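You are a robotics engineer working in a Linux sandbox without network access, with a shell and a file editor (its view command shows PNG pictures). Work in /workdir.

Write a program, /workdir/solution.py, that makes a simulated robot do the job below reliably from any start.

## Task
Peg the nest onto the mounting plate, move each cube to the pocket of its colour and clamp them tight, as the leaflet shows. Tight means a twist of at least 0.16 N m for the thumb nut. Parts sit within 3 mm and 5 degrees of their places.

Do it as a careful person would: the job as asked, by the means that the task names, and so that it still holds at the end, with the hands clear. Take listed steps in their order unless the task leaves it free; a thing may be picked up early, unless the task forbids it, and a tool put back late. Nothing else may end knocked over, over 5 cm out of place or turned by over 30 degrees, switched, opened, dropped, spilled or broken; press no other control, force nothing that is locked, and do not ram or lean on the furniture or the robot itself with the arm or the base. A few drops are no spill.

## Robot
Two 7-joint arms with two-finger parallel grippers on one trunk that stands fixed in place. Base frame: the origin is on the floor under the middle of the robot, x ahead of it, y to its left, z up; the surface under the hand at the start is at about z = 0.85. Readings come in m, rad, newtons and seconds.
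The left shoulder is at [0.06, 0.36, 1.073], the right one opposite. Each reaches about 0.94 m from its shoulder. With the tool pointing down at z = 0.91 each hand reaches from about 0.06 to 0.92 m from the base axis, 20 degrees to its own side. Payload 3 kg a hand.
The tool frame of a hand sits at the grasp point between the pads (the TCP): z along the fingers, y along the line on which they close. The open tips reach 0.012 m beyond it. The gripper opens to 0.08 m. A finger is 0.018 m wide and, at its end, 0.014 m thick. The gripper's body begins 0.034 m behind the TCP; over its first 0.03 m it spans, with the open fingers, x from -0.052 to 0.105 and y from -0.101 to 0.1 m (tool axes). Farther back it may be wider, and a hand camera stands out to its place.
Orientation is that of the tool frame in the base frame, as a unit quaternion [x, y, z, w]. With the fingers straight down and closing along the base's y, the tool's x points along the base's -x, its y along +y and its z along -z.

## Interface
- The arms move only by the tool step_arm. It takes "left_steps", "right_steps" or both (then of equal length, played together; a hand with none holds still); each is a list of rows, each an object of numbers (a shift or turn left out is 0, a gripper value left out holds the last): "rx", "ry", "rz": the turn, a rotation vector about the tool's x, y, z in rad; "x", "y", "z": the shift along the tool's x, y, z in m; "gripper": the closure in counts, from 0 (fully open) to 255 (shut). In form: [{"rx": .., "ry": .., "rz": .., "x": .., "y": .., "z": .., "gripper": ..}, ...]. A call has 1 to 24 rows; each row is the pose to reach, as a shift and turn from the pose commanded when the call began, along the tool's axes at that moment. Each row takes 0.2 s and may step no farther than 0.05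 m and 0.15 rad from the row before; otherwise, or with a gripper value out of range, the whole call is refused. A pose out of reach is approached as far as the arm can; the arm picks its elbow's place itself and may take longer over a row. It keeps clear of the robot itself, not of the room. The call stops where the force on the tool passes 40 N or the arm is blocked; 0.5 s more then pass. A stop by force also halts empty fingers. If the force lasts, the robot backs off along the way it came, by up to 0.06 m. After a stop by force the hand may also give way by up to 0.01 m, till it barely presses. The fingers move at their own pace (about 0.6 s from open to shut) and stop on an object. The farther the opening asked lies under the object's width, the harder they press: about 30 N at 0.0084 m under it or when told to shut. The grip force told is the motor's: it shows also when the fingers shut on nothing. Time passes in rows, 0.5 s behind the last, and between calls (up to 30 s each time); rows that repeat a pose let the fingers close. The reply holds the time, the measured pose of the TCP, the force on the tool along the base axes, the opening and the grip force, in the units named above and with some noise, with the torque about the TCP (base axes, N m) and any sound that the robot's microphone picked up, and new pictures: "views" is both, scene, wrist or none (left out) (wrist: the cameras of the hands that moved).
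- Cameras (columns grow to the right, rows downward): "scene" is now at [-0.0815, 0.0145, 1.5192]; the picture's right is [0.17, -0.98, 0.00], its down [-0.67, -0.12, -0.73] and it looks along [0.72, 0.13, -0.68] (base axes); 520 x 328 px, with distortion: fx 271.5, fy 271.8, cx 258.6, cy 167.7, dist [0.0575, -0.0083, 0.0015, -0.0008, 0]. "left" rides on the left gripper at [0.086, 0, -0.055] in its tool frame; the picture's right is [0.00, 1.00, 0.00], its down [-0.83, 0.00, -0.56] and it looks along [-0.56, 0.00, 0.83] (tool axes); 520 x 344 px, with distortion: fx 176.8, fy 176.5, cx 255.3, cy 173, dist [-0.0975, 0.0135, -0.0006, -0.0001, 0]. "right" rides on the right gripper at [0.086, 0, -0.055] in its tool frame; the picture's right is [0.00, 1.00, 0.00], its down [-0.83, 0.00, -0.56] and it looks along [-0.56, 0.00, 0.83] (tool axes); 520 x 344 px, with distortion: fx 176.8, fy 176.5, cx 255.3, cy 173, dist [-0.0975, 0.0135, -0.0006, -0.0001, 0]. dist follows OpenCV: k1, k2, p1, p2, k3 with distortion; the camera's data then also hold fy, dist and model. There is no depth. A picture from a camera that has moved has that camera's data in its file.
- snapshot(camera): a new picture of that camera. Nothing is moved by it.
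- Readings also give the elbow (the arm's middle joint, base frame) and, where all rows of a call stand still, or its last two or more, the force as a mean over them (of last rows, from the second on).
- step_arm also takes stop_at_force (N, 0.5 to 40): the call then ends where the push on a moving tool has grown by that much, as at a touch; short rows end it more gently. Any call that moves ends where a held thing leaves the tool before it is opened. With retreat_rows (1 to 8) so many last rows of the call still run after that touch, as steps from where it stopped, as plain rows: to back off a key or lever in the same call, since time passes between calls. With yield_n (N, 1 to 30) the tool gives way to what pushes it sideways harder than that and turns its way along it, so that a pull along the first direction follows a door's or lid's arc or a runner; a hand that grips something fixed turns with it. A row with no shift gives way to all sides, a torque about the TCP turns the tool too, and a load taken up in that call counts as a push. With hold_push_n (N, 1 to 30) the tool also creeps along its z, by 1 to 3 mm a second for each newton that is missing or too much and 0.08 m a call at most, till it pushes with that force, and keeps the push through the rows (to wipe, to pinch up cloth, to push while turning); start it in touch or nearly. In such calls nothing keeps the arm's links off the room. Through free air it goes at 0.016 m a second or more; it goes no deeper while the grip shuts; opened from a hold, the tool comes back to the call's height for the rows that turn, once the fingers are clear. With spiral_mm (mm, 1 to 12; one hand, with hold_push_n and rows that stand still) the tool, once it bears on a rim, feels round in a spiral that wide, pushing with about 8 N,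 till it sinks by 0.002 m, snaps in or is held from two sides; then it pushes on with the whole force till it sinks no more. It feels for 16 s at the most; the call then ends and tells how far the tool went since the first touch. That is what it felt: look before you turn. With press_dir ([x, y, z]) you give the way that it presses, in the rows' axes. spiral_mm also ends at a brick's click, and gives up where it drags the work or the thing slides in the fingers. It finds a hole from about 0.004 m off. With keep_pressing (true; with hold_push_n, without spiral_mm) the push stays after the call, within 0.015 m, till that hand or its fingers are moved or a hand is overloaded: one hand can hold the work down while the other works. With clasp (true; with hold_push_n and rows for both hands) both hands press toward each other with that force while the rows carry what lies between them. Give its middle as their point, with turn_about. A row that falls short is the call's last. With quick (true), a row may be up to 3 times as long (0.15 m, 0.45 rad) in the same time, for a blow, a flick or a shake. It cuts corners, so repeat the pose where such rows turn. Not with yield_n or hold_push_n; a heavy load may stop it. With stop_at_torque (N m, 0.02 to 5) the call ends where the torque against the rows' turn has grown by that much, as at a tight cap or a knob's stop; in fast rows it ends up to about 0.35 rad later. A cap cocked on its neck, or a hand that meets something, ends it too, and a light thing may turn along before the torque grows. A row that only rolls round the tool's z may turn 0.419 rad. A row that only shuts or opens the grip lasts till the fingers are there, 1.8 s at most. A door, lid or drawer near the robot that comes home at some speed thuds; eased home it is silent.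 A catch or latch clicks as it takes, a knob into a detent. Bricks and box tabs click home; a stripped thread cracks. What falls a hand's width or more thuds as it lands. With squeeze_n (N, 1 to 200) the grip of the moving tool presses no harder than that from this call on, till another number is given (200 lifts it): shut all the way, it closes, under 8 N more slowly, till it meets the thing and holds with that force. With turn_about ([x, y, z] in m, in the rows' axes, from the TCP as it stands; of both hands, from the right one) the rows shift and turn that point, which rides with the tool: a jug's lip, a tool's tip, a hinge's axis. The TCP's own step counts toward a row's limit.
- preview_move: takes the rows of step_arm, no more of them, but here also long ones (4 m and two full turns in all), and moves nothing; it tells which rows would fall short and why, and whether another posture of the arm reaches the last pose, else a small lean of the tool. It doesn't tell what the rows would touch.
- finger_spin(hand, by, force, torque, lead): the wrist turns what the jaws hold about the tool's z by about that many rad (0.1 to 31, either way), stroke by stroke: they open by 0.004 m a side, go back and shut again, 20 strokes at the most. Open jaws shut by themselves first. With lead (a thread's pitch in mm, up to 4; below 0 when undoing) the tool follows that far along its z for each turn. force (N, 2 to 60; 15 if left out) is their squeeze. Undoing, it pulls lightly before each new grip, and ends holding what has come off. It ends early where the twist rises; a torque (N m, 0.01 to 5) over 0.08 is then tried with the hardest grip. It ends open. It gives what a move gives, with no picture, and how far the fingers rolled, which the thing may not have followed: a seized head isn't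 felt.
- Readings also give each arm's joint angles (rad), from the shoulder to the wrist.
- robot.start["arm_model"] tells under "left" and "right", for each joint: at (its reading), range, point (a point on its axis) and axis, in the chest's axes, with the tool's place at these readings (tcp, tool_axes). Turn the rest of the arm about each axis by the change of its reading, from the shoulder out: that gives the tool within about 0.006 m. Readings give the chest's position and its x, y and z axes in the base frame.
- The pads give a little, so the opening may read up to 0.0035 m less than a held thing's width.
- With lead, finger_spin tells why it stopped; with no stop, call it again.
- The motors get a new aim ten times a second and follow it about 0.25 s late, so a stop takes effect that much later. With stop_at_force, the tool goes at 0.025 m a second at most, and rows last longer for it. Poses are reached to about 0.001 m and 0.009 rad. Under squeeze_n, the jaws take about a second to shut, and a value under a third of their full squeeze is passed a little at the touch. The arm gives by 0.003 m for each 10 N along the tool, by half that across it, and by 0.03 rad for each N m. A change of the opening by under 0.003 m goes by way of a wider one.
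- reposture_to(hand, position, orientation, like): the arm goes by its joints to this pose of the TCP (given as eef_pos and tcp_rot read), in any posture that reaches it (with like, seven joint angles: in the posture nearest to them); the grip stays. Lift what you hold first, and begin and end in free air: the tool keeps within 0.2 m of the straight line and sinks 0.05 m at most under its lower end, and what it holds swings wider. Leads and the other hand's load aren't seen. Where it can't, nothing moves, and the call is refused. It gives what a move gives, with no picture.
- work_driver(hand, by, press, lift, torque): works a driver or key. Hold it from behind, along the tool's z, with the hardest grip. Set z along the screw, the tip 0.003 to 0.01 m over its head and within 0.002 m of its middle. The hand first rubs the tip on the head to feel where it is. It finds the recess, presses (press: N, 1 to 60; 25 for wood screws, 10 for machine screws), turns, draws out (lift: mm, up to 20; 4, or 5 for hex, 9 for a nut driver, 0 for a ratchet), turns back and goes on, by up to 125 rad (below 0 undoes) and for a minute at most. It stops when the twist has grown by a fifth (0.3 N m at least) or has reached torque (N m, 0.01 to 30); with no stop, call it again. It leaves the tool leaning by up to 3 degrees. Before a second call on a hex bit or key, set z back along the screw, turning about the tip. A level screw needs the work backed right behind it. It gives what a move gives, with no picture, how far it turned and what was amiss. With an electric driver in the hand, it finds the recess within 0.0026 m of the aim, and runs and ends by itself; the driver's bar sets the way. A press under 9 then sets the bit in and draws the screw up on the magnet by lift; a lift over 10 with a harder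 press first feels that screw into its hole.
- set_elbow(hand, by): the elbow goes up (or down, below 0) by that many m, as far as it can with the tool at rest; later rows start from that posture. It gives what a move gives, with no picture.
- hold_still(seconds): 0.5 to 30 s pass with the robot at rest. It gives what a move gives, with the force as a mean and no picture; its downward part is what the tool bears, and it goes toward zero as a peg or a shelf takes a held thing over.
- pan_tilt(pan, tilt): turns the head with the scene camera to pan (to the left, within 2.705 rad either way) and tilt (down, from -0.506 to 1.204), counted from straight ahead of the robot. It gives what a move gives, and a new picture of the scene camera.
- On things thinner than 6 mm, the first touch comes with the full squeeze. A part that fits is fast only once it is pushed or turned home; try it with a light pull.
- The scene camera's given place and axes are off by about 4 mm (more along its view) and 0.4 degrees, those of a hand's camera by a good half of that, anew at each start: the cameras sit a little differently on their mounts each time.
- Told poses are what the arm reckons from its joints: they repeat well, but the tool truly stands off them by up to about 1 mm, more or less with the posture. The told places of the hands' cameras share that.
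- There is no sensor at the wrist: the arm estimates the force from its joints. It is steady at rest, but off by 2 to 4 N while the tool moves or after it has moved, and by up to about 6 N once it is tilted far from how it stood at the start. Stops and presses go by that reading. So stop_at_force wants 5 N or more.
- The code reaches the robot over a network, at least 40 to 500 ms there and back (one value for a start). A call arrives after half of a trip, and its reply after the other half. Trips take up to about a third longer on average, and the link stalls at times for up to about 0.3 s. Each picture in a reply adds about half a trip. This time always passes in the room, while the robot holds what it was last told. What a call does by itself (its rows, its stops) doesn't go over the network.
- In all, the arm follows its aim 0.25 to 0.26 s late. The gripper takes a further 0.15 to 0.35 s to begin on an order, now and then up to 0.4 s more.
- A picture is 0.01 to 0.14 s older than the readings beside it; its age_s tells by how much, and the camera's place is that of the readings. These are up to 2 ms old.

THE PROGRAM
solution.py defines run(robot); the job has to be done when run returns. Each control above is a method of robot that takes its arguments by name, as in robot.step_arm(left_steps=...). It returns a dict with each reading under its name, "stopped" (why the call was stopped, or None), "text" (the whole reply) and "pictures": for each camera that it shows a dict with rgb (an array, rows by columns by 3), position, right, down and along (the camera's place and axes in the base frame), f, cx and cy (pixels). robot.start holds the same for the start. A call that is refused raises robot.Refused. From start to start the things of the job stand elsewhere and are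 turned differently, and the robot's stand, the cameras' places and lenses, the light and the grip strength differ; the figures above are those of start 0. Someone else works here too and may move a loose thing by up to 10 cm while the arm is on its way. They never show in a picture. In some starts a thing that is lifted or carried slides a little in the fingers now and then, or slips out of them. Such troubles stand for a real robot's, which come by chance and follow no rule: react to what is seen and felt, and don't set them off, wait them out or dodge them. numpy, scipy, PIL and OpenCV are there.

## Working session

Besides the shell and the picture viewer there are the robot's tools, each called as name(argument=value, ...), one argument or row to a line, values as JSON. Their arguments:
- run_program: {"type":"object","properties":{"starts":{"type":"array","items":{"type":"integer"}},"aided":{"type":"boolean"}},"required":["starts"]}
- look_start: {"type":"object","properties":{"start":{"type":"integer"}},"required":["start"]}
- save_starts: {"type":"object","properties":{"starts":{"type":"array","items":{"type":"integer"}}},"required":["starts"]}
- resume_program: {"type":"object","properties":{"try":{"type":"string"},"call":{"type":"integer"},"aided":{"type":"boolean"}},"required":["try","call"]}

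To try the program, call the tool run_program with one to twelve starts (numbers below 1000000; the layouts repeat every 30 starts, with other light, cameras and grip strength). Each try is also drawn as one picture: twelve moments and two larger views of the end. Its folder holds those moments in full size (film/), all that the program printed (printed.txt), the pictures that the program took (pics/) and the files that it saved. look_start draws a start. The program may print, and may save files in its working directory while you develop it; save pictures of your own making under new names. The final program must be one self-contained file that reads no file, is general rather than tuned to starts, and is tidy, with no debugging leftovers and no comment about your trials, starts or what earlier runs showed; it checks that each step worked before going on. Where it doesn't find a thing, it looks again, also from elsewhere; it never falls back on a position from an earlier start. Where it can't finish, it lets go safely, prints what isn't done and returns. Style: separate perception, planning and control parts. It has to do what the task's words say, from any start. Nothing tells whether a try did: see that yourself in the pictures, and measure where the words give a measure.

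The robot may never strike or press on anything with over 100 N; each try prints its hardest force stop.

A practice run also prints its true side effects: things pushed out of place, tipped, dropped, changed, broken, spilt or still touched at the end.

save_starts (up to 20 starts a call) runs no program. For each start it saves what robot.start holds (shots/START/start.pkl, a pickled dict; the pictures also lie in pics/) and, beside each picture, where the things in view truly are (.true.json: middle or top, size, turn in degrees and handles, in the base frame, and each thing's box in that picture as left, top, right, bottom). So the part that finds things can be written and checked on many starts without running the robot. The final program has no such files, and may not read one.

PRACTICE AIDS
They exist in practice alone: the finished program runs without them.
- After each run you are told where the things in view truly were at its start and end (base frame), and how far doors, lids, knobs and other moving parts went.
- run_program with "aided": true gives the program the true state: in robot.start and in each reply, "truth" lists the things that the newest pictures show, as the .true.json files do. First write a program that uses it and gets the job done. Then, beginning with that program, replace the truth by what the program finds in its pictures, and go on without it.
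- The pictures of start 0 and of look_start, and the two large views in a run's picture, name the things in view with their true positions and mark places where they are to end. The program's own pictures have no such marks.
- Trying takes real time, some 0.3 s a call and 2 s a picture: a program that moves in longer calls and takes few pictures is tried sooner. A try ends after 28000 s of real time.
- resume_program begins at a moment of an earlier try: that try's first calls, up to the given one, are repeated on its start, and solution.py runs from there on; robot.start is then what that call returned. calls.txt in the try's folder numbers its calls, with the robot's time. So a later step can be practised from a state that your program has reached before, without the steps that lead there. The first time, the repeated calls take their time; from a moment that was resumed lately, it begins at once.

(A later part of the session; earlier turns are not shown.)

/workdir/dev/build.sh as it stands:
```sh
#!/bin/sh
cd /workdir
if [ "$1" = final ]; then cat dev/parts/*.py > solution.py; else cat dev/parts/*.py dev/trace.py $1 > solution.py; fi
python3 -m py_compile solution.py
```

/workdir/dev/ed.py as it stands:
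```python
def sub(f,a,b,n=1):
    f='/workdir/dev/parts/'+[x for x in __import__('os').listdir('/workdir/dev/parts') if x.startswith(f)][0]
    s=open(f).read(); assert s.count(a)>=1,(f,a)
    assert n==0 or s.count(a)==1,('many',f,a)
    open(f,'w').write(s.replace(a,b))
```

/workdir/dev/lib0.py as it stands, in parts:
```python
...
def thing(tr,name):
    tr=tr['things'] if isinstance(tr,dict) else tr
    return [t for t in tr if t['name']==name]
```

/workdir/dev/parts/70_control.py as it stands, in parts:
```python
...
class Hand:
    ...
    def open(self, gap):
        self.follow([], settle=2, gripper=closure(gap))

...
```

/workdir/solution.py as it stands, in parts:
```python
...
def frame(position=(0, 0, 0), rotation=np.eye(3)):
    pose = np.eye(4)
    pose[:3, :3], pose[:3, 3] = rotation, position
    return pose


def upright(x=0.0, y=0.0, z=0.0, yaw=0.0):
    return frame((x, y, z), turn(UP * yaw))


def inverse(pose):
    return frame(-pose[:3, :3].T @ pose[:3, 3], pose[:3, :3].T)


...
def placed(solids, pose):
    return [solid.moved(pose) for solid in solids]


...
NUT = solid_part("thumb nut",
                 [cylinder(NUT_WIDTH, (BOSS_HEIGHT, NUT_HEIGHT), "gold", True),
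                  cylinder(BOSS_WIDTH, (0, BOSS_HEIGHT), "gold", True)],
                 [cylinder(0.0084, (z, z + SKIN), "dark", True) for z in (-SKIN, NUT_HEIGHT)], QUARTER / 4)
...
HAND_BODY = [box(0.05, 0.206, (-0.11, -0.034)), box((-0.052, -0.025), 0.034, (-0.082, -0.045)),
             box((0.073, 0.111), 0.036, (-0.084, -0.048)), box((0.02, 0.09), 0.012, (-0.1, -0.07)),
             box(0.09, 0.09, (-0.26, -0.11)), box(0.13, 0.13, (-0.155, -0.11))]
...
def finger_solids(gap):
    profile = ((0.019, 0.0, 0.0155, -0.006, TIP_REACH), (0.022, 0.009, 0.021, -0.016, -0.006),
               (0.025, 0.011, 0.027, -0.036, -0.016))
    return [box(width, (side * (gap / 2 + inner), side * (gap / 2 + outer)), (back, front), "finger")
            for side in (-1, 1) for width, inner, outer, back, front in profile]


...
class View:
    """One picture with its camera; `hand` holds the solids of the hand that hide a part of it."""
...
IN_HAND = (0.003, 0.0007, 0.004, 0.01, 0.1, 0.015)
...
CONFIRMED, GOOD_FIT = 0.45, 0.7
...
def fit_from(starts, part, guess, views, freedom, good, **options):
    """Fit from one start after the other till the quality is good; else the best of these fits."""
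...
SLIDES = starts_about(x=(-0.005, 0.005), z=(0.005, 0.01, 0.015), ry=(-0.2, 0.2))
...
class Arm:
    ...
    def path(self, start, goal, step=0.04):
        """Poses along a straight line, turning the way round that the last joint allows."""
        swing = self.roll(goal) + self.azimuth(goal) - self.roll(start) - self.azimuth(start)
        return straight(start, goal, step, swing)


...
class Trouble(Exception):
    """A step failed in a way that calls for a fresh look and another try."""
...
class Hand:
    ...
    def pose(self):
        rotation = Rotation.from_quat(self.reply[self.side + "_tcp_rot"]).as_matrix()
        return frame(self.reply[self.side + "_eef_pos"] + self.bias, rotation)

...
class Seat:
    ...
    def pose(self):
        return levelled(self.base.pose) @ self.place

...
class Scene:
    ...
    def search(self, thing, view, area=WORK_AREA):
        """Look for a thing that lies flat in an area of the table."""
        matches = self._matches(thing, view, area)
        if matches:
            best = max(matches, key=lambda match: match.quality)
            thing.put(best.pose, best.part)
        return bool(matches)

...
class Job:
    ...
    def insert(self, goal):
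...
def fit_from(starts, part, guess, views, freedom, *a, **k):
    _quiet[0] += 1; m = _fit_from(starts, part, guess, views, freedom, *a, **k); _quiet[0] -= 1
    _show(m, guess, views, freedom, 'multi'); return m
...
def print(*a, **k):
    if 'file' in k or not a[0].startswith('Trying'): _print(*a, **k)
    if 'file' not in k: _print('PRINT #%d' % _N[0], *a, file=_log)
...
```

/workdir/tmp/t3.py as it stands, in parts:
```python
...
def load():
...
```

View /workdir/runs/039_start202/film.png

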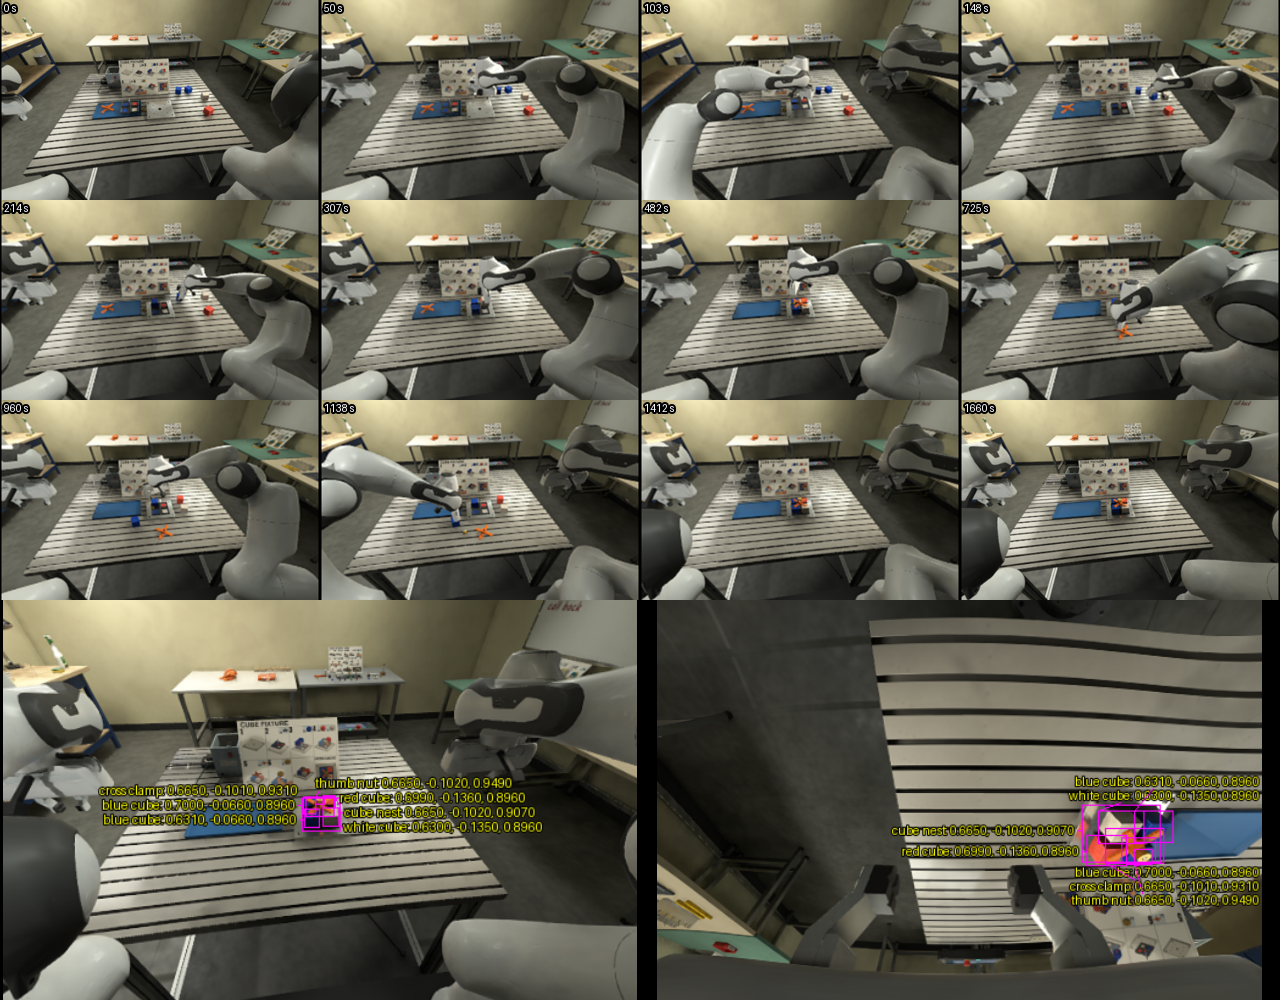

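```bash
cd /workdir; sh dev/build.sh final; ls runs/039_start202/pics/*.png | xargs -n1 basename | sort -n | tr '\n' ' '; echo; head -12 runs/036_start172/printed.txt; grep -n "PRINT" runs/036_start172/log.txt runs/033_start172/log.txt | cut -c1-150 | head -20
```

```text
000_left.png 000_right.png 000_scene.png 004_left.png 006_right.png 009_left.png 013_right.png 016_right.png 018_right.png 021_right.png 023_right.png 026_right.png 032_left.png 035_left.png 037_left.png 040_left.png 042_left.png 045_left.png 047_left.png 056_left.png 062_left.png 068_right.png 070_right.png 078_right.png 086_right.png 088_right.png 095_right.png 101_right.png 104_right.png 106_right.png 113_right.png 120_right.png 122_right.png 130_right.png 135_right.png 138_right.png 140_right.png 147_right.png 152_right.png 155_right.png 157_right.png 165_right.png 170_right.png 174_left.png 176_left.png 183_left.png 190_left.png 193_left.png 195_left.png 202_left.png 205_left.png 212_left.png 215_right.png 219_left.png 223_right.png 225_right.png 234_right.png 236_right.png 238_right.png 241_left.png 245_right.png 247_right.png 250_right.png 253_right.png 256_left.png 259_right.png 261_right.png 265_right.png 267_right.png 270_left.png 272_right.png 275_right.png 277_right.png 283_right.png 290_right.png 292_right.png 299_right.png 306_right.png 308_right.png 315_right.png 322_right.png 324_right.png 330_right.png 336_right.png 339_right.png 341_right.png 347_right.png 355_left.png 358_right.png 360_right.png 362_right.png 368_right.png 375_right.png 377_right.png 383_right.png 388_right.png 391_left.png 393_left.png 400_left.png 405_left.png 408_right.png 410_right.png 416_right.png 421_right.png 424_right.png 426_right.png 432_right.png 437_right.png 439_right.png 441_right.png 447_right.png 454_right.png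 456_right.png 458_right.png 464_right.png 470_right.png 472_right.png 482_right.png 494_left.png 499_left.png 503_right.png 505_right.png 550_right.png 552_right.png 
The thumb nut bears a twist of 0.31 N m and stands -0.2 mm over the clamp.
The fixture is built and clamped tight.
runs/036_start172/log.txt:517:PRINT #166 Trying again: injected drop of the nut
runs/036_start172/log.txt:781:PRINT #255 The thumb nut bears a twist of 0.31 N m and stands -0.2 mm over the clamp.
runs/036_start172/log.txt:788:PRINT #257 The fixture is built and clamped tight.
runs/033_start172/log.txt:516:PRINT #166 Trying again: injected drop of the nut
runs/033_start172/log.txt:588:PRINT #183 Trying again: there is no way to take the thumb nut
runs/033_start172/log.txt:671:PRINT #204 Trying again: there is no way to take the thumb nut
runs/033_start172/log.txt:760:PRINT #227 Trying again: there is no way to take the thumb nut
runs/033_start172/log.txt:852:PRINT #251 Trying again: there is no way to take the thumb nut
runs/033_start172/log.txt:944:PRINT #275 Trying again: there is no way to take the thumb nut
runs/033_start172/log.txt:1027:PRINT #296 Trying again: there is no way to take the thumb nut
runs/033_start172/log.txt:1165:PRINT #332 Trying again: there is no way to take the thumb nut
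runs/033_start172/log.txt:1257:PRINT #356 Trying again: there is no way to take the thumb nut
runs/033_start172/log.txt:1340:PRINT #377 Trying again: there is no way to take the thumb nut
runs/033_start172/log.txt:1429:PRINT #400 Trying again: there is no way to take the thumb nut
runs/033_start172/log.txt:1521:PRINT #424 Trying again: there is no way to take the thumb nut
runs/033_start172/log.txt:1662:PRINT #461 Trying again: there is no way to take the thumb nut
runs/033_start172/log.txt:1754:PRINT #485 Trying again: there is no way to take the thumb nut
runs/033_start172/log.txt:1846:PRINT #509 Trying again: there is no way to take the thumb nut
runs/033_start172/log.txt:1987:PRINT #546 Trying again: there is no way to take the thumb nut
runs/033_start172/log.txt:2128:PRINT #583 Trying again: there is no way to take the thumb nut
```

```bash
cd /workdir; python3 - <<'E'
from PIL import Image, ImageDraw
d='runs/039_start202/pics/'
ns=['193_left','195_left','202_left','205_left','212_left','223_right','225_right','234_right','236_right','238_right','247_right','277_right']
o=Image.new('RGB',(1600,1200))
for i,n in enumerate(ns):
    im=Image.open(d+n+'.png').crop((120,64,400,344)).resize((400,400),Image.LANCZOS); ImageDraw.Draw(im).text((4,4),n,fill=(255,255,0)); o.paste(im,((i%4)*400,(i//4)*400))
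o.save('tmp/c202.png')
E
```

```text
(no output)
```

View /workdir/tmp/c202.png

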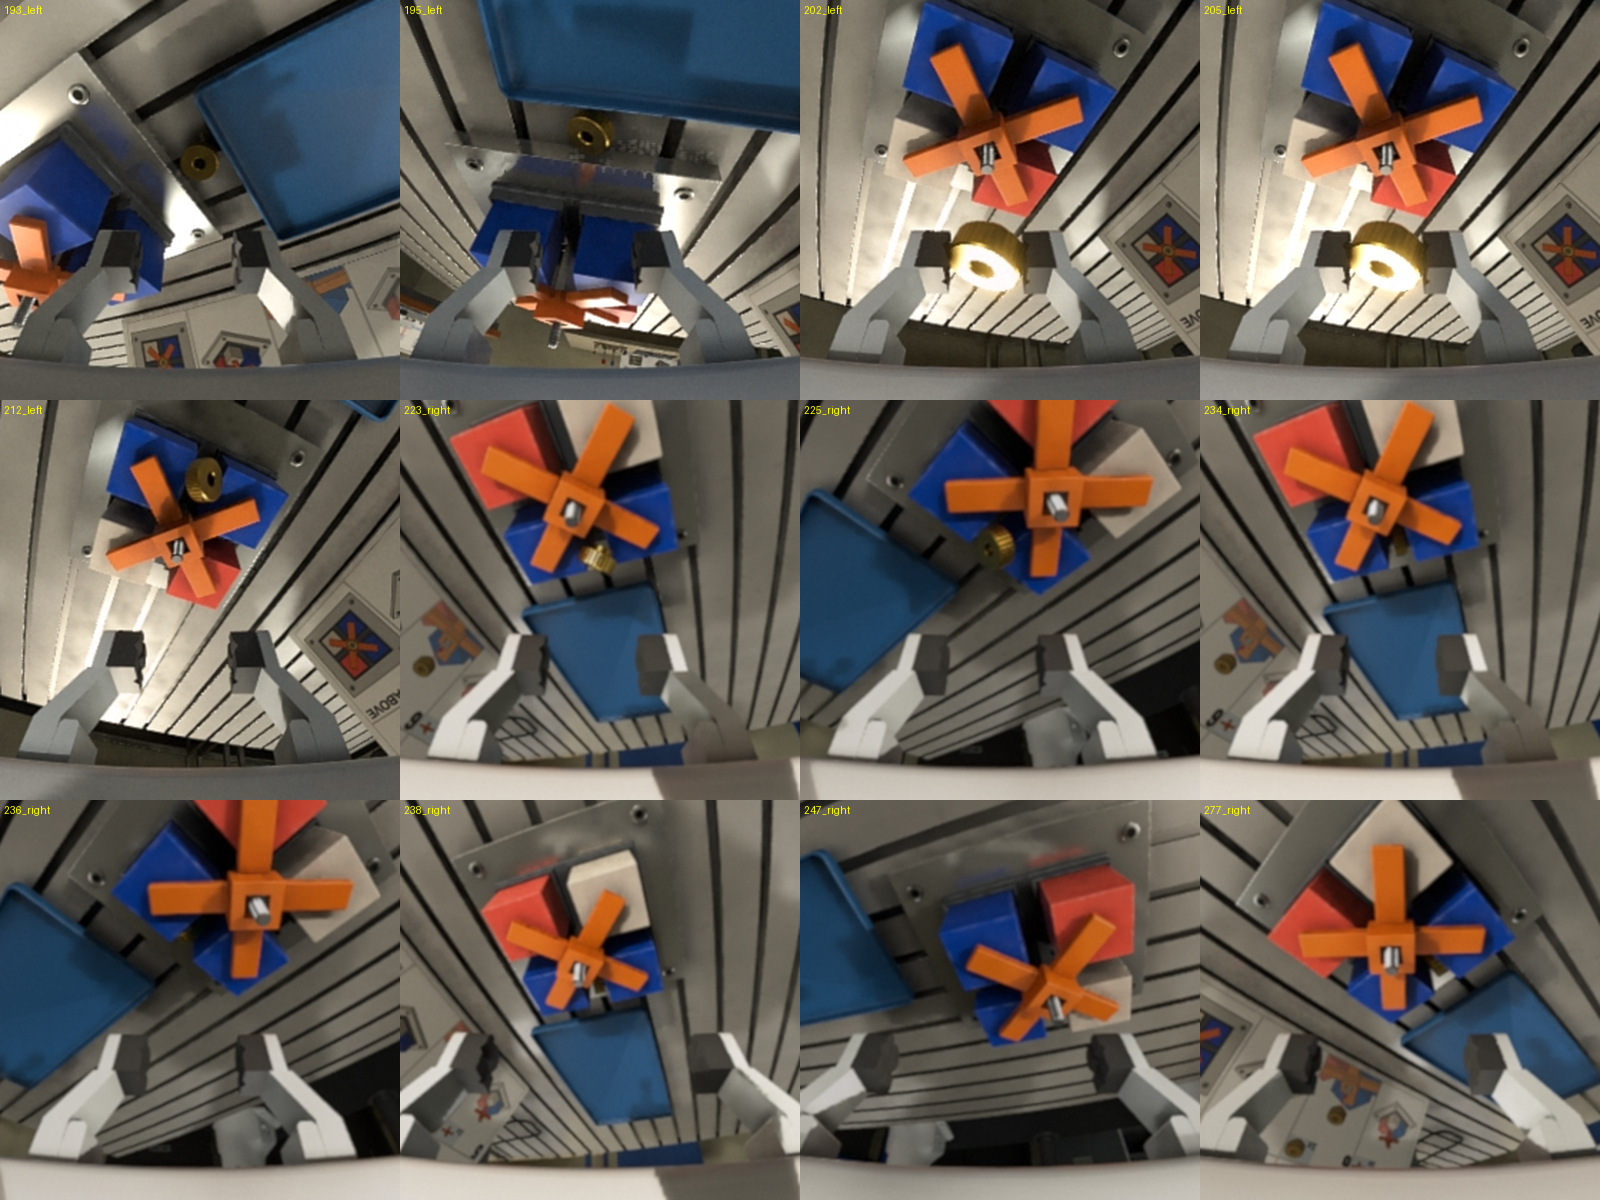

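```bash
cd /workdir; cat dev/parts/45_nut.py; cat > dev/t_hand.py <<'E'
import sys,glob,json,math,os,re,pickle
import numpy as np
from PIL import Image
sys.path.insert(0,'/workdir')
import solution as S
CAM=S.frame(S.HAND_CAMERA,S.Rotation.from_matrix(np.array([[0,1,0],[-.8283,0,-.5603],[-.5603,0,.8283]]).T).as_matrix())
def test(tag,p,corr,tool,gap,h,extra=''):
    v=S.View(p,corr,np.zeros(3),S.placed(S.finger_solids(gap)+S.HAND_BODY[:1],tool))
    guess=tool@S.inverse(S.upright(z=h)@S.TOOL_DOWN); out=[]
    for fr in (S.IN_HAND,(0.003,0.0007,0.004,0.05,0.1,0.015),(0.003,0.002,0.004,0.1,0.1,0.015)):
        m=S.fit_from(S.SLIDES,S.NUT,guess,[v],fr,S.GOOD_FIT,reach=6.0,axes=tool[:3,:3],lit=False)
        held=S.inverse(tool)@m.pose; up=held[:3,2]
        out.append('q%.2f side%5.1f fore%5.1f y%4.1f'%(m.quality,math.degrees(up[1]),math.degrees(up[0]),held[1,3]*1000))
    print(tag,' | '.join(out),extra,flush=True)
for a in sys.argv[1:]:
    if a.endswith('.json'):
        p=json.load(open(a)); p['rgb']=np.asarray(Image.open(a[:-5]+'.png').convert('RGB'))
        for k in('position','right','down','along'): p[k]=np.array(p[k])
        cam=S.frame(p['position'],S.Rotation.from_matrix(np.column_stack([p['right'],p['down'],p['along']])).as_matrix())
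        test(a[5:],p,np.zeros(6),cam@S.inverse(CAM),0.0265,0.019); continue
    cs=[];n=0;h=None
    for l in open(a+'/log.txt'):
        if m:=re.match(r'#(\d+) snapshot .*(left|right)',l): n,side=int(m.group(1)),m.group(2)
        if l.startswith('   calib'): cs.append(np.array([float(x) for x in re.search(r'\[(.*?)\]',l).group(1).split()]))
        if l.startswith('PICK thumb nut'): h=float(re.findall(r'\[(.*?)\]',l)[-1].split()[2]) if l.startswith('PICK thumb nut (') else 0.016
        if l.startswith('   fit thumb nut (') and 'inhand' in l and len(cs)>1 and h:
            r=pickle.load(open(f'{a}/{n:03d}.pkl','rb')); last=r['last']
            tool=S.frame(last[side+'_eef_pos'],S.Rotation.from_quat(last[side+'_tcp_rot']).as_matrix())
            test(f'{a[5:]}:{n}',r['pic'],cs[side=='left'],tool,last[side+'_finger_gap'],h,'tt '+l.split()[-1]+' gap %.4f'%last[side+'_finger_gap'])
E
(ls runs/039_start202/pics/20[25]_left.json; ls -d runs/028_* runs/03[0236]_*) | timeout 570 xargs -n 30 -P 2 python3 dev/t_hand.py | sort
```

```text
# --------------------------------------------------------------------------
# Perception: the nut, which is small, glares and may lie any way up
# --------------------------------------------------------------------------

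PATCH = np.array([point for point in plane_grid(((-0.024, 0.024),) * 2, 0.0015, 0).reshape(-1, 3)
                  if np.linalg.norm(point) < 0.024])
# The tilts of its axis from which the nut is fitted, each with a number of headings.
NUT_TILTS = ((0, 1), (0.45, 6), (0.97, 8), (QUARTER, 12), (2.17, 8), (2.69, 6), (math.pi, 1))
UPTURNED_ODDS = 1.14    # the boss of an upturned nut has faint edges, which lower the support of a true fit


def gold_round(view, middle):
    """Points round a place, square to the line of sight, and how much each shows gold, glare or orange."""
    sight = unit(middle - view.eye)
    across = unit(np.cross(sight, view.pose[:3, 1]))
    points = middle + PATCH @ [across, np.cross(sight, across), sight]
    rgb, seen = view.sample(view.project(points)), view.sees(points)
    gold = likeness("gold", rgb)
    glare = ramp(rgb[:, 1], 1.25, 1.55) * (1 - gold)
    return points[seen], gold[seen], glare[seen], likeness("orange", rgb)[seen]


def gold_overlap(solids, views, others):
    """The share that a nut's outline and the patches of gold in the views have in common.

    Within the outline, glare counts where there is gold as well, and so does the orange of a mirrored red cube.
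    """
    paints = np.array([solid.paint for solid in solids] + ["hidden"] * len(others) + ["beside"])
    both = either = 0.0
    for view in views:
        points, gold, glare, orange = gold_round(view, solids[0].pose[:3, 3])
        met = paints[cast(view.eye, points - view.eye, solids + list(others))[1]]
        inside, outside = met == "gold", np.isin(met, ("hidden", "beside"))
        metal = np.maximum(gold, 0.8 * orange)[inside].sum()
        both += metal + min(glare[inside].sum(), 3 * metal)
        either += inside.sum() + gold[outside].sum()
    return both / max(either, 20)


def gold_middle(views, guess):
    """The place near a guess at which the lines of sight to the patches of gold meet."""
    middle = guess
    for _ in range(5):
        stiffness, pull = 0.01 * np.eye(3), 0.01 * guess
        for view in views:
            points, gold, glare, _ = gold_round(view, middle)
            if gold.sum() > 10:
                sight = unit(np.average(points, 0, gold + 0.3 * glare) - view.eye)
                across = np.eye(3) - np.outer(sight, sight)
                stiffness, pull = stiffness + across, pull + across @ view.eye
        middle = np.linalg.solve(stiffness, pull)
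    return middle


def in_stance(match, yaw):
    """A match of the nut, told in the stance that is nearest to how it lies; lying flat, it has the given yaw."""
    tilt, (x, y, _) = tilt_of(match.pose), match.pose[:3, 2]
    own = upright(*match.pose[:3, 3], math.atan2(y, x)) @ frame(rotation=turn((0, tilt, 0)))
    nearest = round(tilt / QUARTER)
    part, pose = NUTS[nearest], own @ inverse((np.eye(4), ON_RIM, UPTURNED)[nearest])
    return replace(match, part=part, pose=pose if part is NUT_ON_RIM else pose @ upright(yaw=yaw - yaw_of(pose)))


def fit_nut(stance, guess, views, **options):
    """Fit the nut from all directions of its axis."""
    middle = gold_middle(views, (guess @ stance.solids[0].pose)[:3, 3])
    starts = [upright(*middle, heading) @ frame(rotation=turn((0, tilt, 0))) @ upright(z=-KNURL_Z)
              for tilt, count in NUT_TILTS for heading in np.linspace(0, 2 * math.pi, count, False)]
    matches = [in_stance(fit(NUT, start, views, NUT_POSE, **options), yaw_of(guess)) for start in starts]
    return max(matches, key=lambda match: match.quality * (UPTURNED_ODDS if match.part is UPTURNED_NUT else 1))


028_start102:164 q0.84 side -0.0 fore -0.4 y-0.3 | q0.84 side -0.2 fore -0.5 y-0.2 | q0.83 side  0.1 fore -0.4 y-0.4 tt 0 gap 0.0273
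028_start105:182 q0.79 side -0.1 fore -1.2 y-0.7 | q0.78 side -0.4 fore -1.2 y-0.6 | q0.78 side  0.2 fore -1.2 y-0.8 tt 0 gap 0.0276
028_start106:162 q0.86 side  0.1 fore -1.2 y 1.1 | q0.79 side  2.1 fore  0.5 y 0.8 | q0.87 side -0.1 fore -1.2 y 1.3 tt 0 gap 0.0272
028_start107:166 q0.83 side  0.0 fore  2.8 y-0.5 | q0.85 side  0.8 fore  2.5 y-0.7 | q0.82 side  1.8 fore  2.0 y-0.8 tt 0 gap 0.0272
028_start110:153 q0.83 side -0.0 fore -0.2 y-0.2 | q0.83 side -0.2 fore -0.2 y-0.1 | q0.84 side -0.2 fore -0.2 y-0.1 tt 0 gap 0.0266
028_start112:172 q0.43 side -0.2 fore  2.0 y-0.8 | q0.49 side -3.7 fore  2.0 y-0.4 | q0.54 side-13.1 fore  0.3 y 2.3 tt 18 gap 0.0276
028_start112:175 q0.43 side -0.2 fore -3.7 y-0.9 | q0.49 side -3.9 fore  2.0 y-0.4 | q0.53 side-13.1 fore  0.1 y 2.4 tt 18 gap 0.0276
028_start112:178 q0.46 side -0.2 fore  6.8 y-1.2 | q0.50 side -2.8 fore  8.6 y-0.5 | q0.52 side-12.1 fore  4.9 y 1.9 tt 19 gap 0.0276
028_start112:193 q0.86 side  0.0 fore  1.4 y 0.7 | q0.85 side -0.0 fore  1.5 y 0.7 | q0.90 side -1.1 fore  0.9 y 1.0 tt 2 gap 0.0267
028_start114:150 q0.69 side  0.1 fore  0.1 y 1.0 | q0.66 side  1.1 fore  0.2 y 0.7 | q0.68 side -3.3 fore  3.1 y 1.6 tt 0 gap 0.0269
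028_start116:181 q0.66 side -0.1 fore  1.8 y-0.3 | q0.71 side -2.8 fore -0.7 y-0.0 | q0.71 side -4.2 fore -0.5 y 0.4 tt 0 gap 0.0274
028_start117:163 q0.81 side  0.1 fore -0.5 y-0.5 | q0.84 side  0.5 fore -0.6 y-0.6 | q0.85 side  1.2 fore -0.6 y-0.9 tt 2 gap 0.0264
028_start118:151 q0.64 side  0.1 fore -1.9 y 0.1 | q0.64 side  0.5 fore -1.9 y 0.0 | q0.63 side  0.6 fore -1.6 y-0.0 tt 180 gap 0.0270
028_start118:170 q0.48 side  0.0 fore-14.5 y 0.1 | q0.49 side  0.4 fore-13.9 y 0.1 | q0.49 side  0.5 fore-13.7 y 0.1 tt 180 gap 0.0276
028_start118:173 q0.38 side  0.1 fore  2.0 y-0.0 | q0.39 side  0.5 fore  2.1 y-0.2 | q0.41 side  1.5 fore  2.6 y-0.7 tt 167 gap 0.0276
028_start93:150 q0.85 side -0.1 fore -0.4 y-0.3 | q0.86 side -0.4 fore -0.4 y-0.3 | q0.85 side -0.1 fore -0.4 y-0.4 tt 0 gap 0.0270
028_start95:162 q0.62 side -0.1 fore -1.2 y-0.5 | q0.63 side -1.1 fore -1.0 y-0.2 | q0.63 side -1.0 fore -1.0 y-0.3 tt 0 gap 0.0273
030_start120:263 q0.82 side  0.0 fore -0.5 y-0.4 | q0.82 side  0.2 fore -0.5 y-0.4 | q0.82 side  0.8 fore -0.3 y-0.7 tt 1 gap 0.0274
030_start122:226 q0.76 side  0.0 fore -1.3 y 0.3 | q0.74 side  0.4 fore -1.2 y 0.3 | q0.75 side  0.1 fore -1.3 y 0.4 tt 0 gap 0.0265
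030_start128:247 q0.82 side -0.1 fore  1.9 y-0.2 | q0.89 side -1.3 fore  0.9 y-0.2 | q0.88 side -1.4 fore  0.8 y-0.2 tt 1 gap 0.0273
030_start131:395 q0.85 side  0.3 fore -1.3 y 1.0 | q0.84 side  1.8 fore -1.1 y 0.7 | q0.87 side  1.3 fore -1.2 y 1.0 tt 1 gap 0.0268
030_start138:240 q0.82 side -0.1 fore  2.6 y-1.2 | q0.81 side -0.8 fore  2.4 y-1.1 | q0.87 side  1.5 fore  2.5 y-1.8 tt 3 gap 0.0270
030_start141:242 q0.85 side  0.0 fore -0.9 y 0.1 | q0.81 side  0.5 fore -0.6 y 0.1 | q0.80 side  1.0 fore -0.2 y 0.0 tt 1 gap 0.0270
030_start145:288 q0.80 side -0.1 fore  3.0 y-0.7 | q0.86 side -1.6 fore  2.5 y-0.6 | q0.86 side -1.5 fore  2.1 y-0.8 tt 1 gap 0.0272
032_start120:216 q0.85 side -0.0 fore -0.6 y-0.3 | q0.84 side -0.2 fore -0.6 y-0.2 | q0.84 side  0.0 fore -0.6 y-0.3 tt 1 gap 0.0274
032_start131:183 q0.81 side  0.0 fore  4.3 y 0.8 | q0.81 side -0.3 fore  4.0 y 0.8 | q0.83 side -2.7 fore  2.9 y 1.4 tt 0 gap 0.0273
032_start138:202 q0.76 side -0.1 fore  0.9 y-0.9 | q0.77 side -0.8 fore  0.9 y-0.8 | q0.78 side  0.2 fore  1.0 y-1.2 tt 1 gap 0.0262
032_start145:193 q0.80 side -0.1 fore -0.7 y-0.6 | q0.88 side -2.1 fore  2.0 y-0.4 | q0.89 side -2.2 fore  1.9 y-0.5 tt 0 gap 0.0262
032_start149:217 q0.85 side -0.1 fore -1.6 y-0.4 | q0.85 side -0.3 fore -1.6 y-0.4 | q0.85 side  0.1 fore -1.6 y-0.5 tt 0 gap 0.0273
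032_start152:184 q0.76 side -0.2 fore  0.7 y-0.5 | q0.77 side -1.1 fore  0.5 y-0.3 | q0.77 side -1.0 fore  0.6 y-0.3 tt 0 gap 0.0268
032_start157:220 q0.75 side -0.0 fore  4.5 y 0.1 | q0.73 side -1.2 fore  2.8 y 0.3 | q0.85 side -5.0 fore  0.9 y 1.3 tt 0 gap 0.0270
033_start129:174 q0.50 side -0.1 fore -2.8 y-0.7 | q0.56 side -3.9 fore-20.8 y-0.9 | q0.62 side -0.8 fore -2.2 y-2.3 tt 90 gap 0.0158
033_start133:206 q0.18 side -0.1 fore -4.8 y-0.4 | q0.17 side -1.4 fore -5.9 y-0.2 | q0.20 side -1.9 fore -5.4 y 2.7 tt 0 gap 0.0268
033_start133:221 q0.76 side -0.0 fore -0.7 y 0.2 | q0.72 side  0.2 fore -0.5 y 0.3 | q0.73 side -0.1 fore -0.6 y 0.4 tt 0 gap 0.0263
033_start154:257 q0.77 side -0.1 fore -9.3 y 0.0 | q0.77 side -0.4 fore -9.4 y 0.1 | q0.77 side -0.5 fore -9.4 y 0.1 tt 9 gap 0.0267
033_start166:200 q0.77 side -0.0 fore  0.0 y 0.2 | q0.78 side -0.5 fore  0.4 y 0.3 | q0.82 side -1.2 fore  1.0 y 0.5 tt 0 gap 0.0273
033_start177:210 q0.84 side  0.2 fore -0.5 y 0.7 | q0.85 side  1.1 fore -0.4 y 0.4 | q0.83 side  0.7 fore -0.5 y 0.6 tt 0 gap 0.0273
033_start183:182 q0.86 side  0.0 fore -0.2 y 0.4 | q0.86 side  0.0 fore -0.2 y 0.4 | q0.84 side -0.4 fore -0.2 y 0.6 tt 1 gap 0.0262
036_start129:201 q0.85 side -0.0 fore -0.7 y-0.2 | q0.85 side -0.2 fore -0.8 y-0.2 | q0.84 side -0.1 fore -0.8 y-0.2 tt 1 gap 0.0262
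036_start133:203 q0.85 side  0.0 fore -0.7 y 0.3 | q0.84 side  0.2 fore -0.7 y 0.3 | q0.83 side  0.8 fore -0.2 y 0.3 tt 0 gap 0.0268
036_start154:188 q0.80 side  0.1 fore -1.6 y 0.4 | q0.82 side  2.0 fore  0.0 y 0.4 | q0.82 side  2.2 fore  0.1 y 0.4 tt 1 gap 0.0262
036_start172:198 q0.79 side  0.0 fore -1.0 y-0.2 | q0.79 side  0.1 fore -1.0 y-0.2 | q0.79 side  0.3 fore -0.9 y-0.3 tt 0 gap 0.0266
036_start188:168 q0.74 side -0.0 fore  2.5 y-0.4 | q0.84 side -1.7 fore  2.8 y-0.4 | q0.84 side -2.0 fore  2.8 y-0.5 tt 0 gap 0.0275
039_start202/pics/202_left.json q0.27 side  0.2 fore -2.1 y 1.0 | q0.41 side -7.9 fore -5.6 y-1.6 | q0.52 side-15.1 fore -7.3 y-0.5 
039_start202/pics/205_left.json q0.25 side  0.2 fore -2.5 y 0.8 | q0.41 side -8.0 fore -5.2 y-1.7 | q0.54 side-15.4 fore -7.3 y-0.4 
```

```bash
cd /workdir; python3 - <<'E'
import sys; sys.path.insert(0,'dev')
from ed import sub
sub('40','''NEARBY = (''','''COCKED = (0.003, 0.002, 0.004, 0.1, 0.1, 0.015)
NEARBY = (''')
sub('40','''def colour_share(''','''def fit_in_hand(part, guess, view, tool):
    """The pose of a part between the pads; None if it does not lie there as it should.

    Flat faces lie square to the pads, but the round nut may be cocked toward one of them.
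    """
    def fitted(freedom):
        return fit_from(SLIDES, part, guess, [view], freedom, GOOD_FIT, reach=6.0, axes=tool[:3, :3], lit=False)

    match = fitted(IN_HAND)
    cocked = part is NUT and match.quality < 0.6 and abs(fitted(COCKED).pose[:3, 2] @ tool[:3, 1]) > 0.15
    return None if cocked or match.quality < CONFIRMED else match.pose


def colour_share(''')
sub('80','''        match = fit_from(SLIDES, load.thing.part, load.pose, [view], IN_HAND, GOOD_FIT, reach=6.0,
                         axes=hand.pose[:3, :3], lit=False)
        if match.quality < CONFIRMED:
            raise Trouble("the %s does not lie in the fingers as it should" % load.thing.part.name)
        load.held = inverse(hand.pose) @ match.pose
''','''        pose = fit_in_hand(load.thing.part, load.pose, view, hand.pose)
        if pose is None:
            raise Trouble("the %s does not lie in the fingers as it should" % load.thing.part.name)
        load.held = inverse(hand.pose) @ pose
''')
E
sh dev/build.sh final; awk 'length>120' solution.py; grep -n "PRINT" runs/028_start112/log.txt | cut -c1-140; sh dev/build.sh
```

```text
237:PRINT #77 Trying again: the blue cube does not go in
529:PRINT #172 Trying again: the thumb nut does not lie in the fingers as it should
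538:PRINT #175 Trying again: the thumb nut does not lie in the fingers as it should
763:PRINT #252 The nut bears a twist of 0.70 N m and stands 0.0 mm over the clamp.
770:PRINT #254 The fixture is built and clamped tight.
```

run_program(
  starts=[202,112],
  aided=true,
)

```text
start 202: the program ran to its end; ended at 712 s after 241 calls; force stops 0; side effects: none; picture: runs/044_start202/film.png
truly, at the start (base frame, m): cube nest middle [0.71, 0.123, 0.905], turned -90.0 degrees; blue cube middle [0.885, -0.387, 0.875], turned 117.0 degrees; white cube middle [0.771, -0.496, 0.875], turned 85.0 degrees; red cube middle [0.593, -0.452, 0.875], turned -64.0 degrees; blue cube middle [0.881, -0.295, 0.875], turned 72.0 degrees; cross clamp middle [0.731, 0.296, 0.864], turned -32.0 degrees; thumb nut middle [0.676, 0.02, 0.857], turned -17.0 degrees
truly, at the end (base frame, m): cube nest middle [0.665, -0.102, 0.907], turned -90.0 degrees; blue cube middle [0.7, -0.067, 0.896], turned 179.0 degrees; white cube middle [0.629, -0.136, 0.896], turned 180.0 degrees; red cube middle [0.7, -0.136, 0.896], turned 0.0 degrees; blue cube middle [0.63, -0.066, 0.896], turned 90.0 degrees; cross clamp middle [0.665, -0.101, 0.931], turned -46.0 degrees; thumb nut middle [0.665, -0.102, 0.949], turned -18.0 degrees
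truly, parts that move: feeder power switch turns from -12 (shut) to 12 (open) degrees: -12 at the start, -12 to -12 on the way, -12 at the end; hopper lid turns from 0 (shut) to 110 (open) degrees: -0 at the start, -0 to -0 on the way, -0 at the end
The thumb nut bears a twist of 0.35 N m and stands 0.2 mm over the clamp, which is 1.0 degrees askew.
The fixture is built and clamped tight.

start 112: the program ran to its end; ended at 661 s after 239 calls; force stops 0; side effects: none; picture: runs/044_start112/film.png
truly, at the start (base frame, m): cube nest middle [0.71, 0.123, 0.905], turned -90.0 degrees; blue cube middle [0.885, -0.387, 0.875], turned 117.0 degrees; white cube middle [0.771, -0.496, 0.875], turned 85.0 degrees; red cube middle [0.593, -0.452, 0.875], turned -64.0 degrees; blue cube middle [0.881, -0.295, 0.875], turned 72.0 degrees; cross clamp middle [0.731, 0.296, 0.864], turned -32.0 degrees; thumb nut middle [0.676, 0.02, 0.857], turned -17.0 degrees
truly, at the end (base frame, m): cube nest middle [0.665, -0.102, 0.907], turned -90.0 degrees; blue cube middle [0.7, -0.067, 0.896], turned 179.0 degrees; white cube middle [0.63, -0.136, 0.896], turned 179.0 degrees; red cube middle [0.7, -0.136, 0.896], turned -1.0 degrees; blue cube middle [0.631, -0.066, 0.896], turned 90.0 degrees; cross clamp middle [0.665, -0.101, 0.931], turned -46.0 degrees; thumb nut middle [0.665, -0.102, 0.949], turned 4.0 degrees
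truly, parts that move: feeder power switch turns from -12 (shut) to 12 (open) degrees: -12 at the start, -12 to -12 on the way, -12 at the end; hopper lid turns from 0 (shut) to 110 (open) degrees: -0 at the start, -0 to -0 on the way, -0 at the end
The thumb nut bears a twist of 0.66 N m and stands -0.1 mm over the clamp, which is 1.0 degrees askew.
The fixture is built and clamped tight.
```

```bash
cd /workdir; for s in 202 112; do echo == $s; grep -n "PRINT\|PICK thumb\|LETGO thumb\|fit thumb nut.*\(inhand\|nutfit\| multi\)" runs/044_start$s/log.txt | cut -c1-200; done; python3 - <<'E'
import json,glob
seen=set()
for f in sorted(glob.glob('/workdir/shots/*/pics/*scene*.true.json')):
    s=int(f.split('/')[3]); 
    j=json.load(open(f)); ts=j if isinstance(j,list) else j.get('things',j.get('truth',[]))
    for t in ts:
        if t.get('name')=='thumb nut' and t.get('tilt',0)>2 and s%30 not in seen: seen.add(s%30); print(s,t.get('centre'),t.get('tilt'))
E
```

```text
== 202
492:   fit thumb nut (0.6776 0.0206 0.8486 y1.5 t16.8) d [ 1.  -1.6 -0.5] q 0.80/1.00 n239 any nutfit v2 err [-0.7  1.2 -0.8] dyaw -4.0 truetilt 17
495:PICK thumb nut (0.6776 0.0206 0.8486 y1.5 t16.8) left lean 0.29 settle [ 0.08  0.28 -0.  ] open 0.044 cost 11.4 [ 0.0017 -0.0005  0.0157]
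512:   fit thumb nut (0.6637 -0.0993 0.9976 y23.0 t2.3) d [-0.3 -0.5 -0. ] q 0.42/1.00 n159 inhand multi v1 err [-2.2  0.4 -1.4] dyaw -3.5 truetilt 19
513:   fit thumb nut (0.6665 -0.1006 0.9976 y23.0 t9.6) d [ 2.5 -1.8 -0. ] q 0.59/1.00 n151  multi v1 err [-0.8 -0.5 -1.5] dyaw -3.5 truetilt 19
517:PRINT #166 Trying again: the thumb nut does not lie in the fingers as it should
522:   fit thumb nut (0.6656 -0.1010 0.9979 y22.5 t0.4) d [ 0.3 -2.2 -0.5] q 0.44/1.00 n151 inhand multi v1 err [-1.5 -0.9 -2.1] dyaw -4.0 truetilt 19
523:   fit thumb nut (0.6686 -0.0994 0.9981 y22.4 t14.9) d [ 3.4 -0.6 -0.2] q 0.61/1.00 n157  multi v1 err [-0.2 -0.3 -2.1] dyaw -4.1 truetilt 19
527:PRINT #169 Trying again: the thumb nut does not lie in the fingers as it should
532:   fit thumb nut (0.5430 0.0791 0.8813 y29.5 t1.2) d [-0.8 -0.   1.9] q 0.46/1.00 n154 inhand multi v1 err [-3.1  1.2  1.3] dyaw -4.0 truetilt 18
533:   fit thumb nut (0.5471 0.0795 0.8802 y29.5 t14.0) d [3.3 0.4 0.7] q 0.60/1.00 n154  multi v1 err [-0.6  0.7 -0.1] dyaw -4.0 truetilt 18
540:LETGO thumb nut (0.5443 0.0797 0.8509 y29.9 t0.3) vs seat [-120.3  178.6  -99. ]
560:   fit thumb nut (0.5489 0.0839 0.8483 y30.1 t6.5) d [-0.2  2.3 -0.8] q 0.86/1.00 n229 any nutfit v2 err [-0.9  2.  -1.8] dyaw -4.4 truetilt 0
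562:PICK thumb nut (0.5489 0.0839 0.8483 y30.1 t0.0) right lean 0.00 settle [0. 0. 0.] open 0.056 cost 1.5 [0.    0.    0.016]
579:   fit thumb nut (0.6625 -0.1009 1.0006 y0.4 t0.4) d [-1.3 -1.7  2.3] q 0.78/1.00 n143 inhand multi v1 err [-0.6  1.1  0.6] dyaw -5.1 truetilt 0
587:LETGO thumb nut (0.6643 -0.0999 0.9492 y-0.3 t0.3) vs seat [ 0.   0.1 -0.7]
604:   fit thumb nut (0.6637 -0.0988 0.9475 y-0.1 t5.7) d [ 0.3  2.1 -2.4] q 0.76/1.00 n230 any nutfit v2 err [-0.1  1.4 -1.5] dyaw -5.6 truetilt 0
731:   fit thumb nut (0.6652 -0.1008 0.9411 y-0.1 t6.9) d [ 1.5 -2.   0.2] q 0.76/1.00 n234 any nutfit v2 err [-0.4  1.9  0. ] dyaw -4.6 truetilt 0
734:PRINT #239 The thumb nut bears a twist of 0.35 N m and stands 0.2 mm over the clamp, which is 1.0 degrees askew.
741:PRINT #241 The fixture is built and clamped tight.
== 112
129:PRINT #43 Trying again: the left hand did not arrive (stopped in row 14 (left hand): the held thing left the tool; the commanded pose is now the measured one)
552:   fit thumb nut (0.6769 0.0208 0.8489 y0.6 t12.6) d [-0.5  0.7  1.3] q 0.80/1.00 n226 any nutfit v2 err [-0.8  1.2 -0.3] dyaw -3.9 truetilt 17
555:PICK thumb nut (0.6769 0.0208 0.8489 y0.6 t12.6) left lean 0.00 settle [0. 0. 0.] open 0.044 cost 3.6 [0.    0.    0.024]
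572:   fit thumb nut (0.6672 -0.0993 0.9980 y22.6 t0.3) d [ 1.1 -0.6 -0.1] q 0.59/1.00 n143 inhand multi v1 err [0.2 0.7 0. ] dyaw -3.9 truetilt 7
573:   fit thumb nut (0.6678 -0.0983 0.9979 y22.6 t6.1) d [ 1.8  0.4 -0.2] q 0.67/1.00 n141  multi v1 err [ 0.4  0.9 -0.1] dyaw -3.9 truetilt 7
583:LETGO thumb nut (0.6641 -0.1010 0.9491 y22.8 t0.5) vs seat [-1.3 -1.9 -0.7]
603:   fit thumb nut (0.6650 -0.0994 0.9484 y22.6 t5.0) d [ 0.7 -0.4 -1.4] q 0.83/1.00 n228 any nutfit v2 err [ 0.9  0.9 -0.6] dyaw -3.9 truetilt 0
733:   fit thumb nut (0.6649 -0.0995 0.9408 y22.6 t5.5) d [-0.  -0.  -0.1] q 0.76/1.00 n229 any nutfit v2 err [-0.1  1.8 -0.2] dyaw -3.9 truetilt 0
736:PRINT #237 The thumb nut bears a twist of 0.66 N m and stands -0.1 mm over the clamp, which is 1.0 degrees askew.
743:PRINT #239 The fixture is built and clamped tight.
19 [0.674, 0.52, 0.857] 17
22 [0.676, 0.02, 0.857] 17
24 [0.524, 0.357, 0.857] 18
27 [0.524, 0.333, 0.857] 17
```

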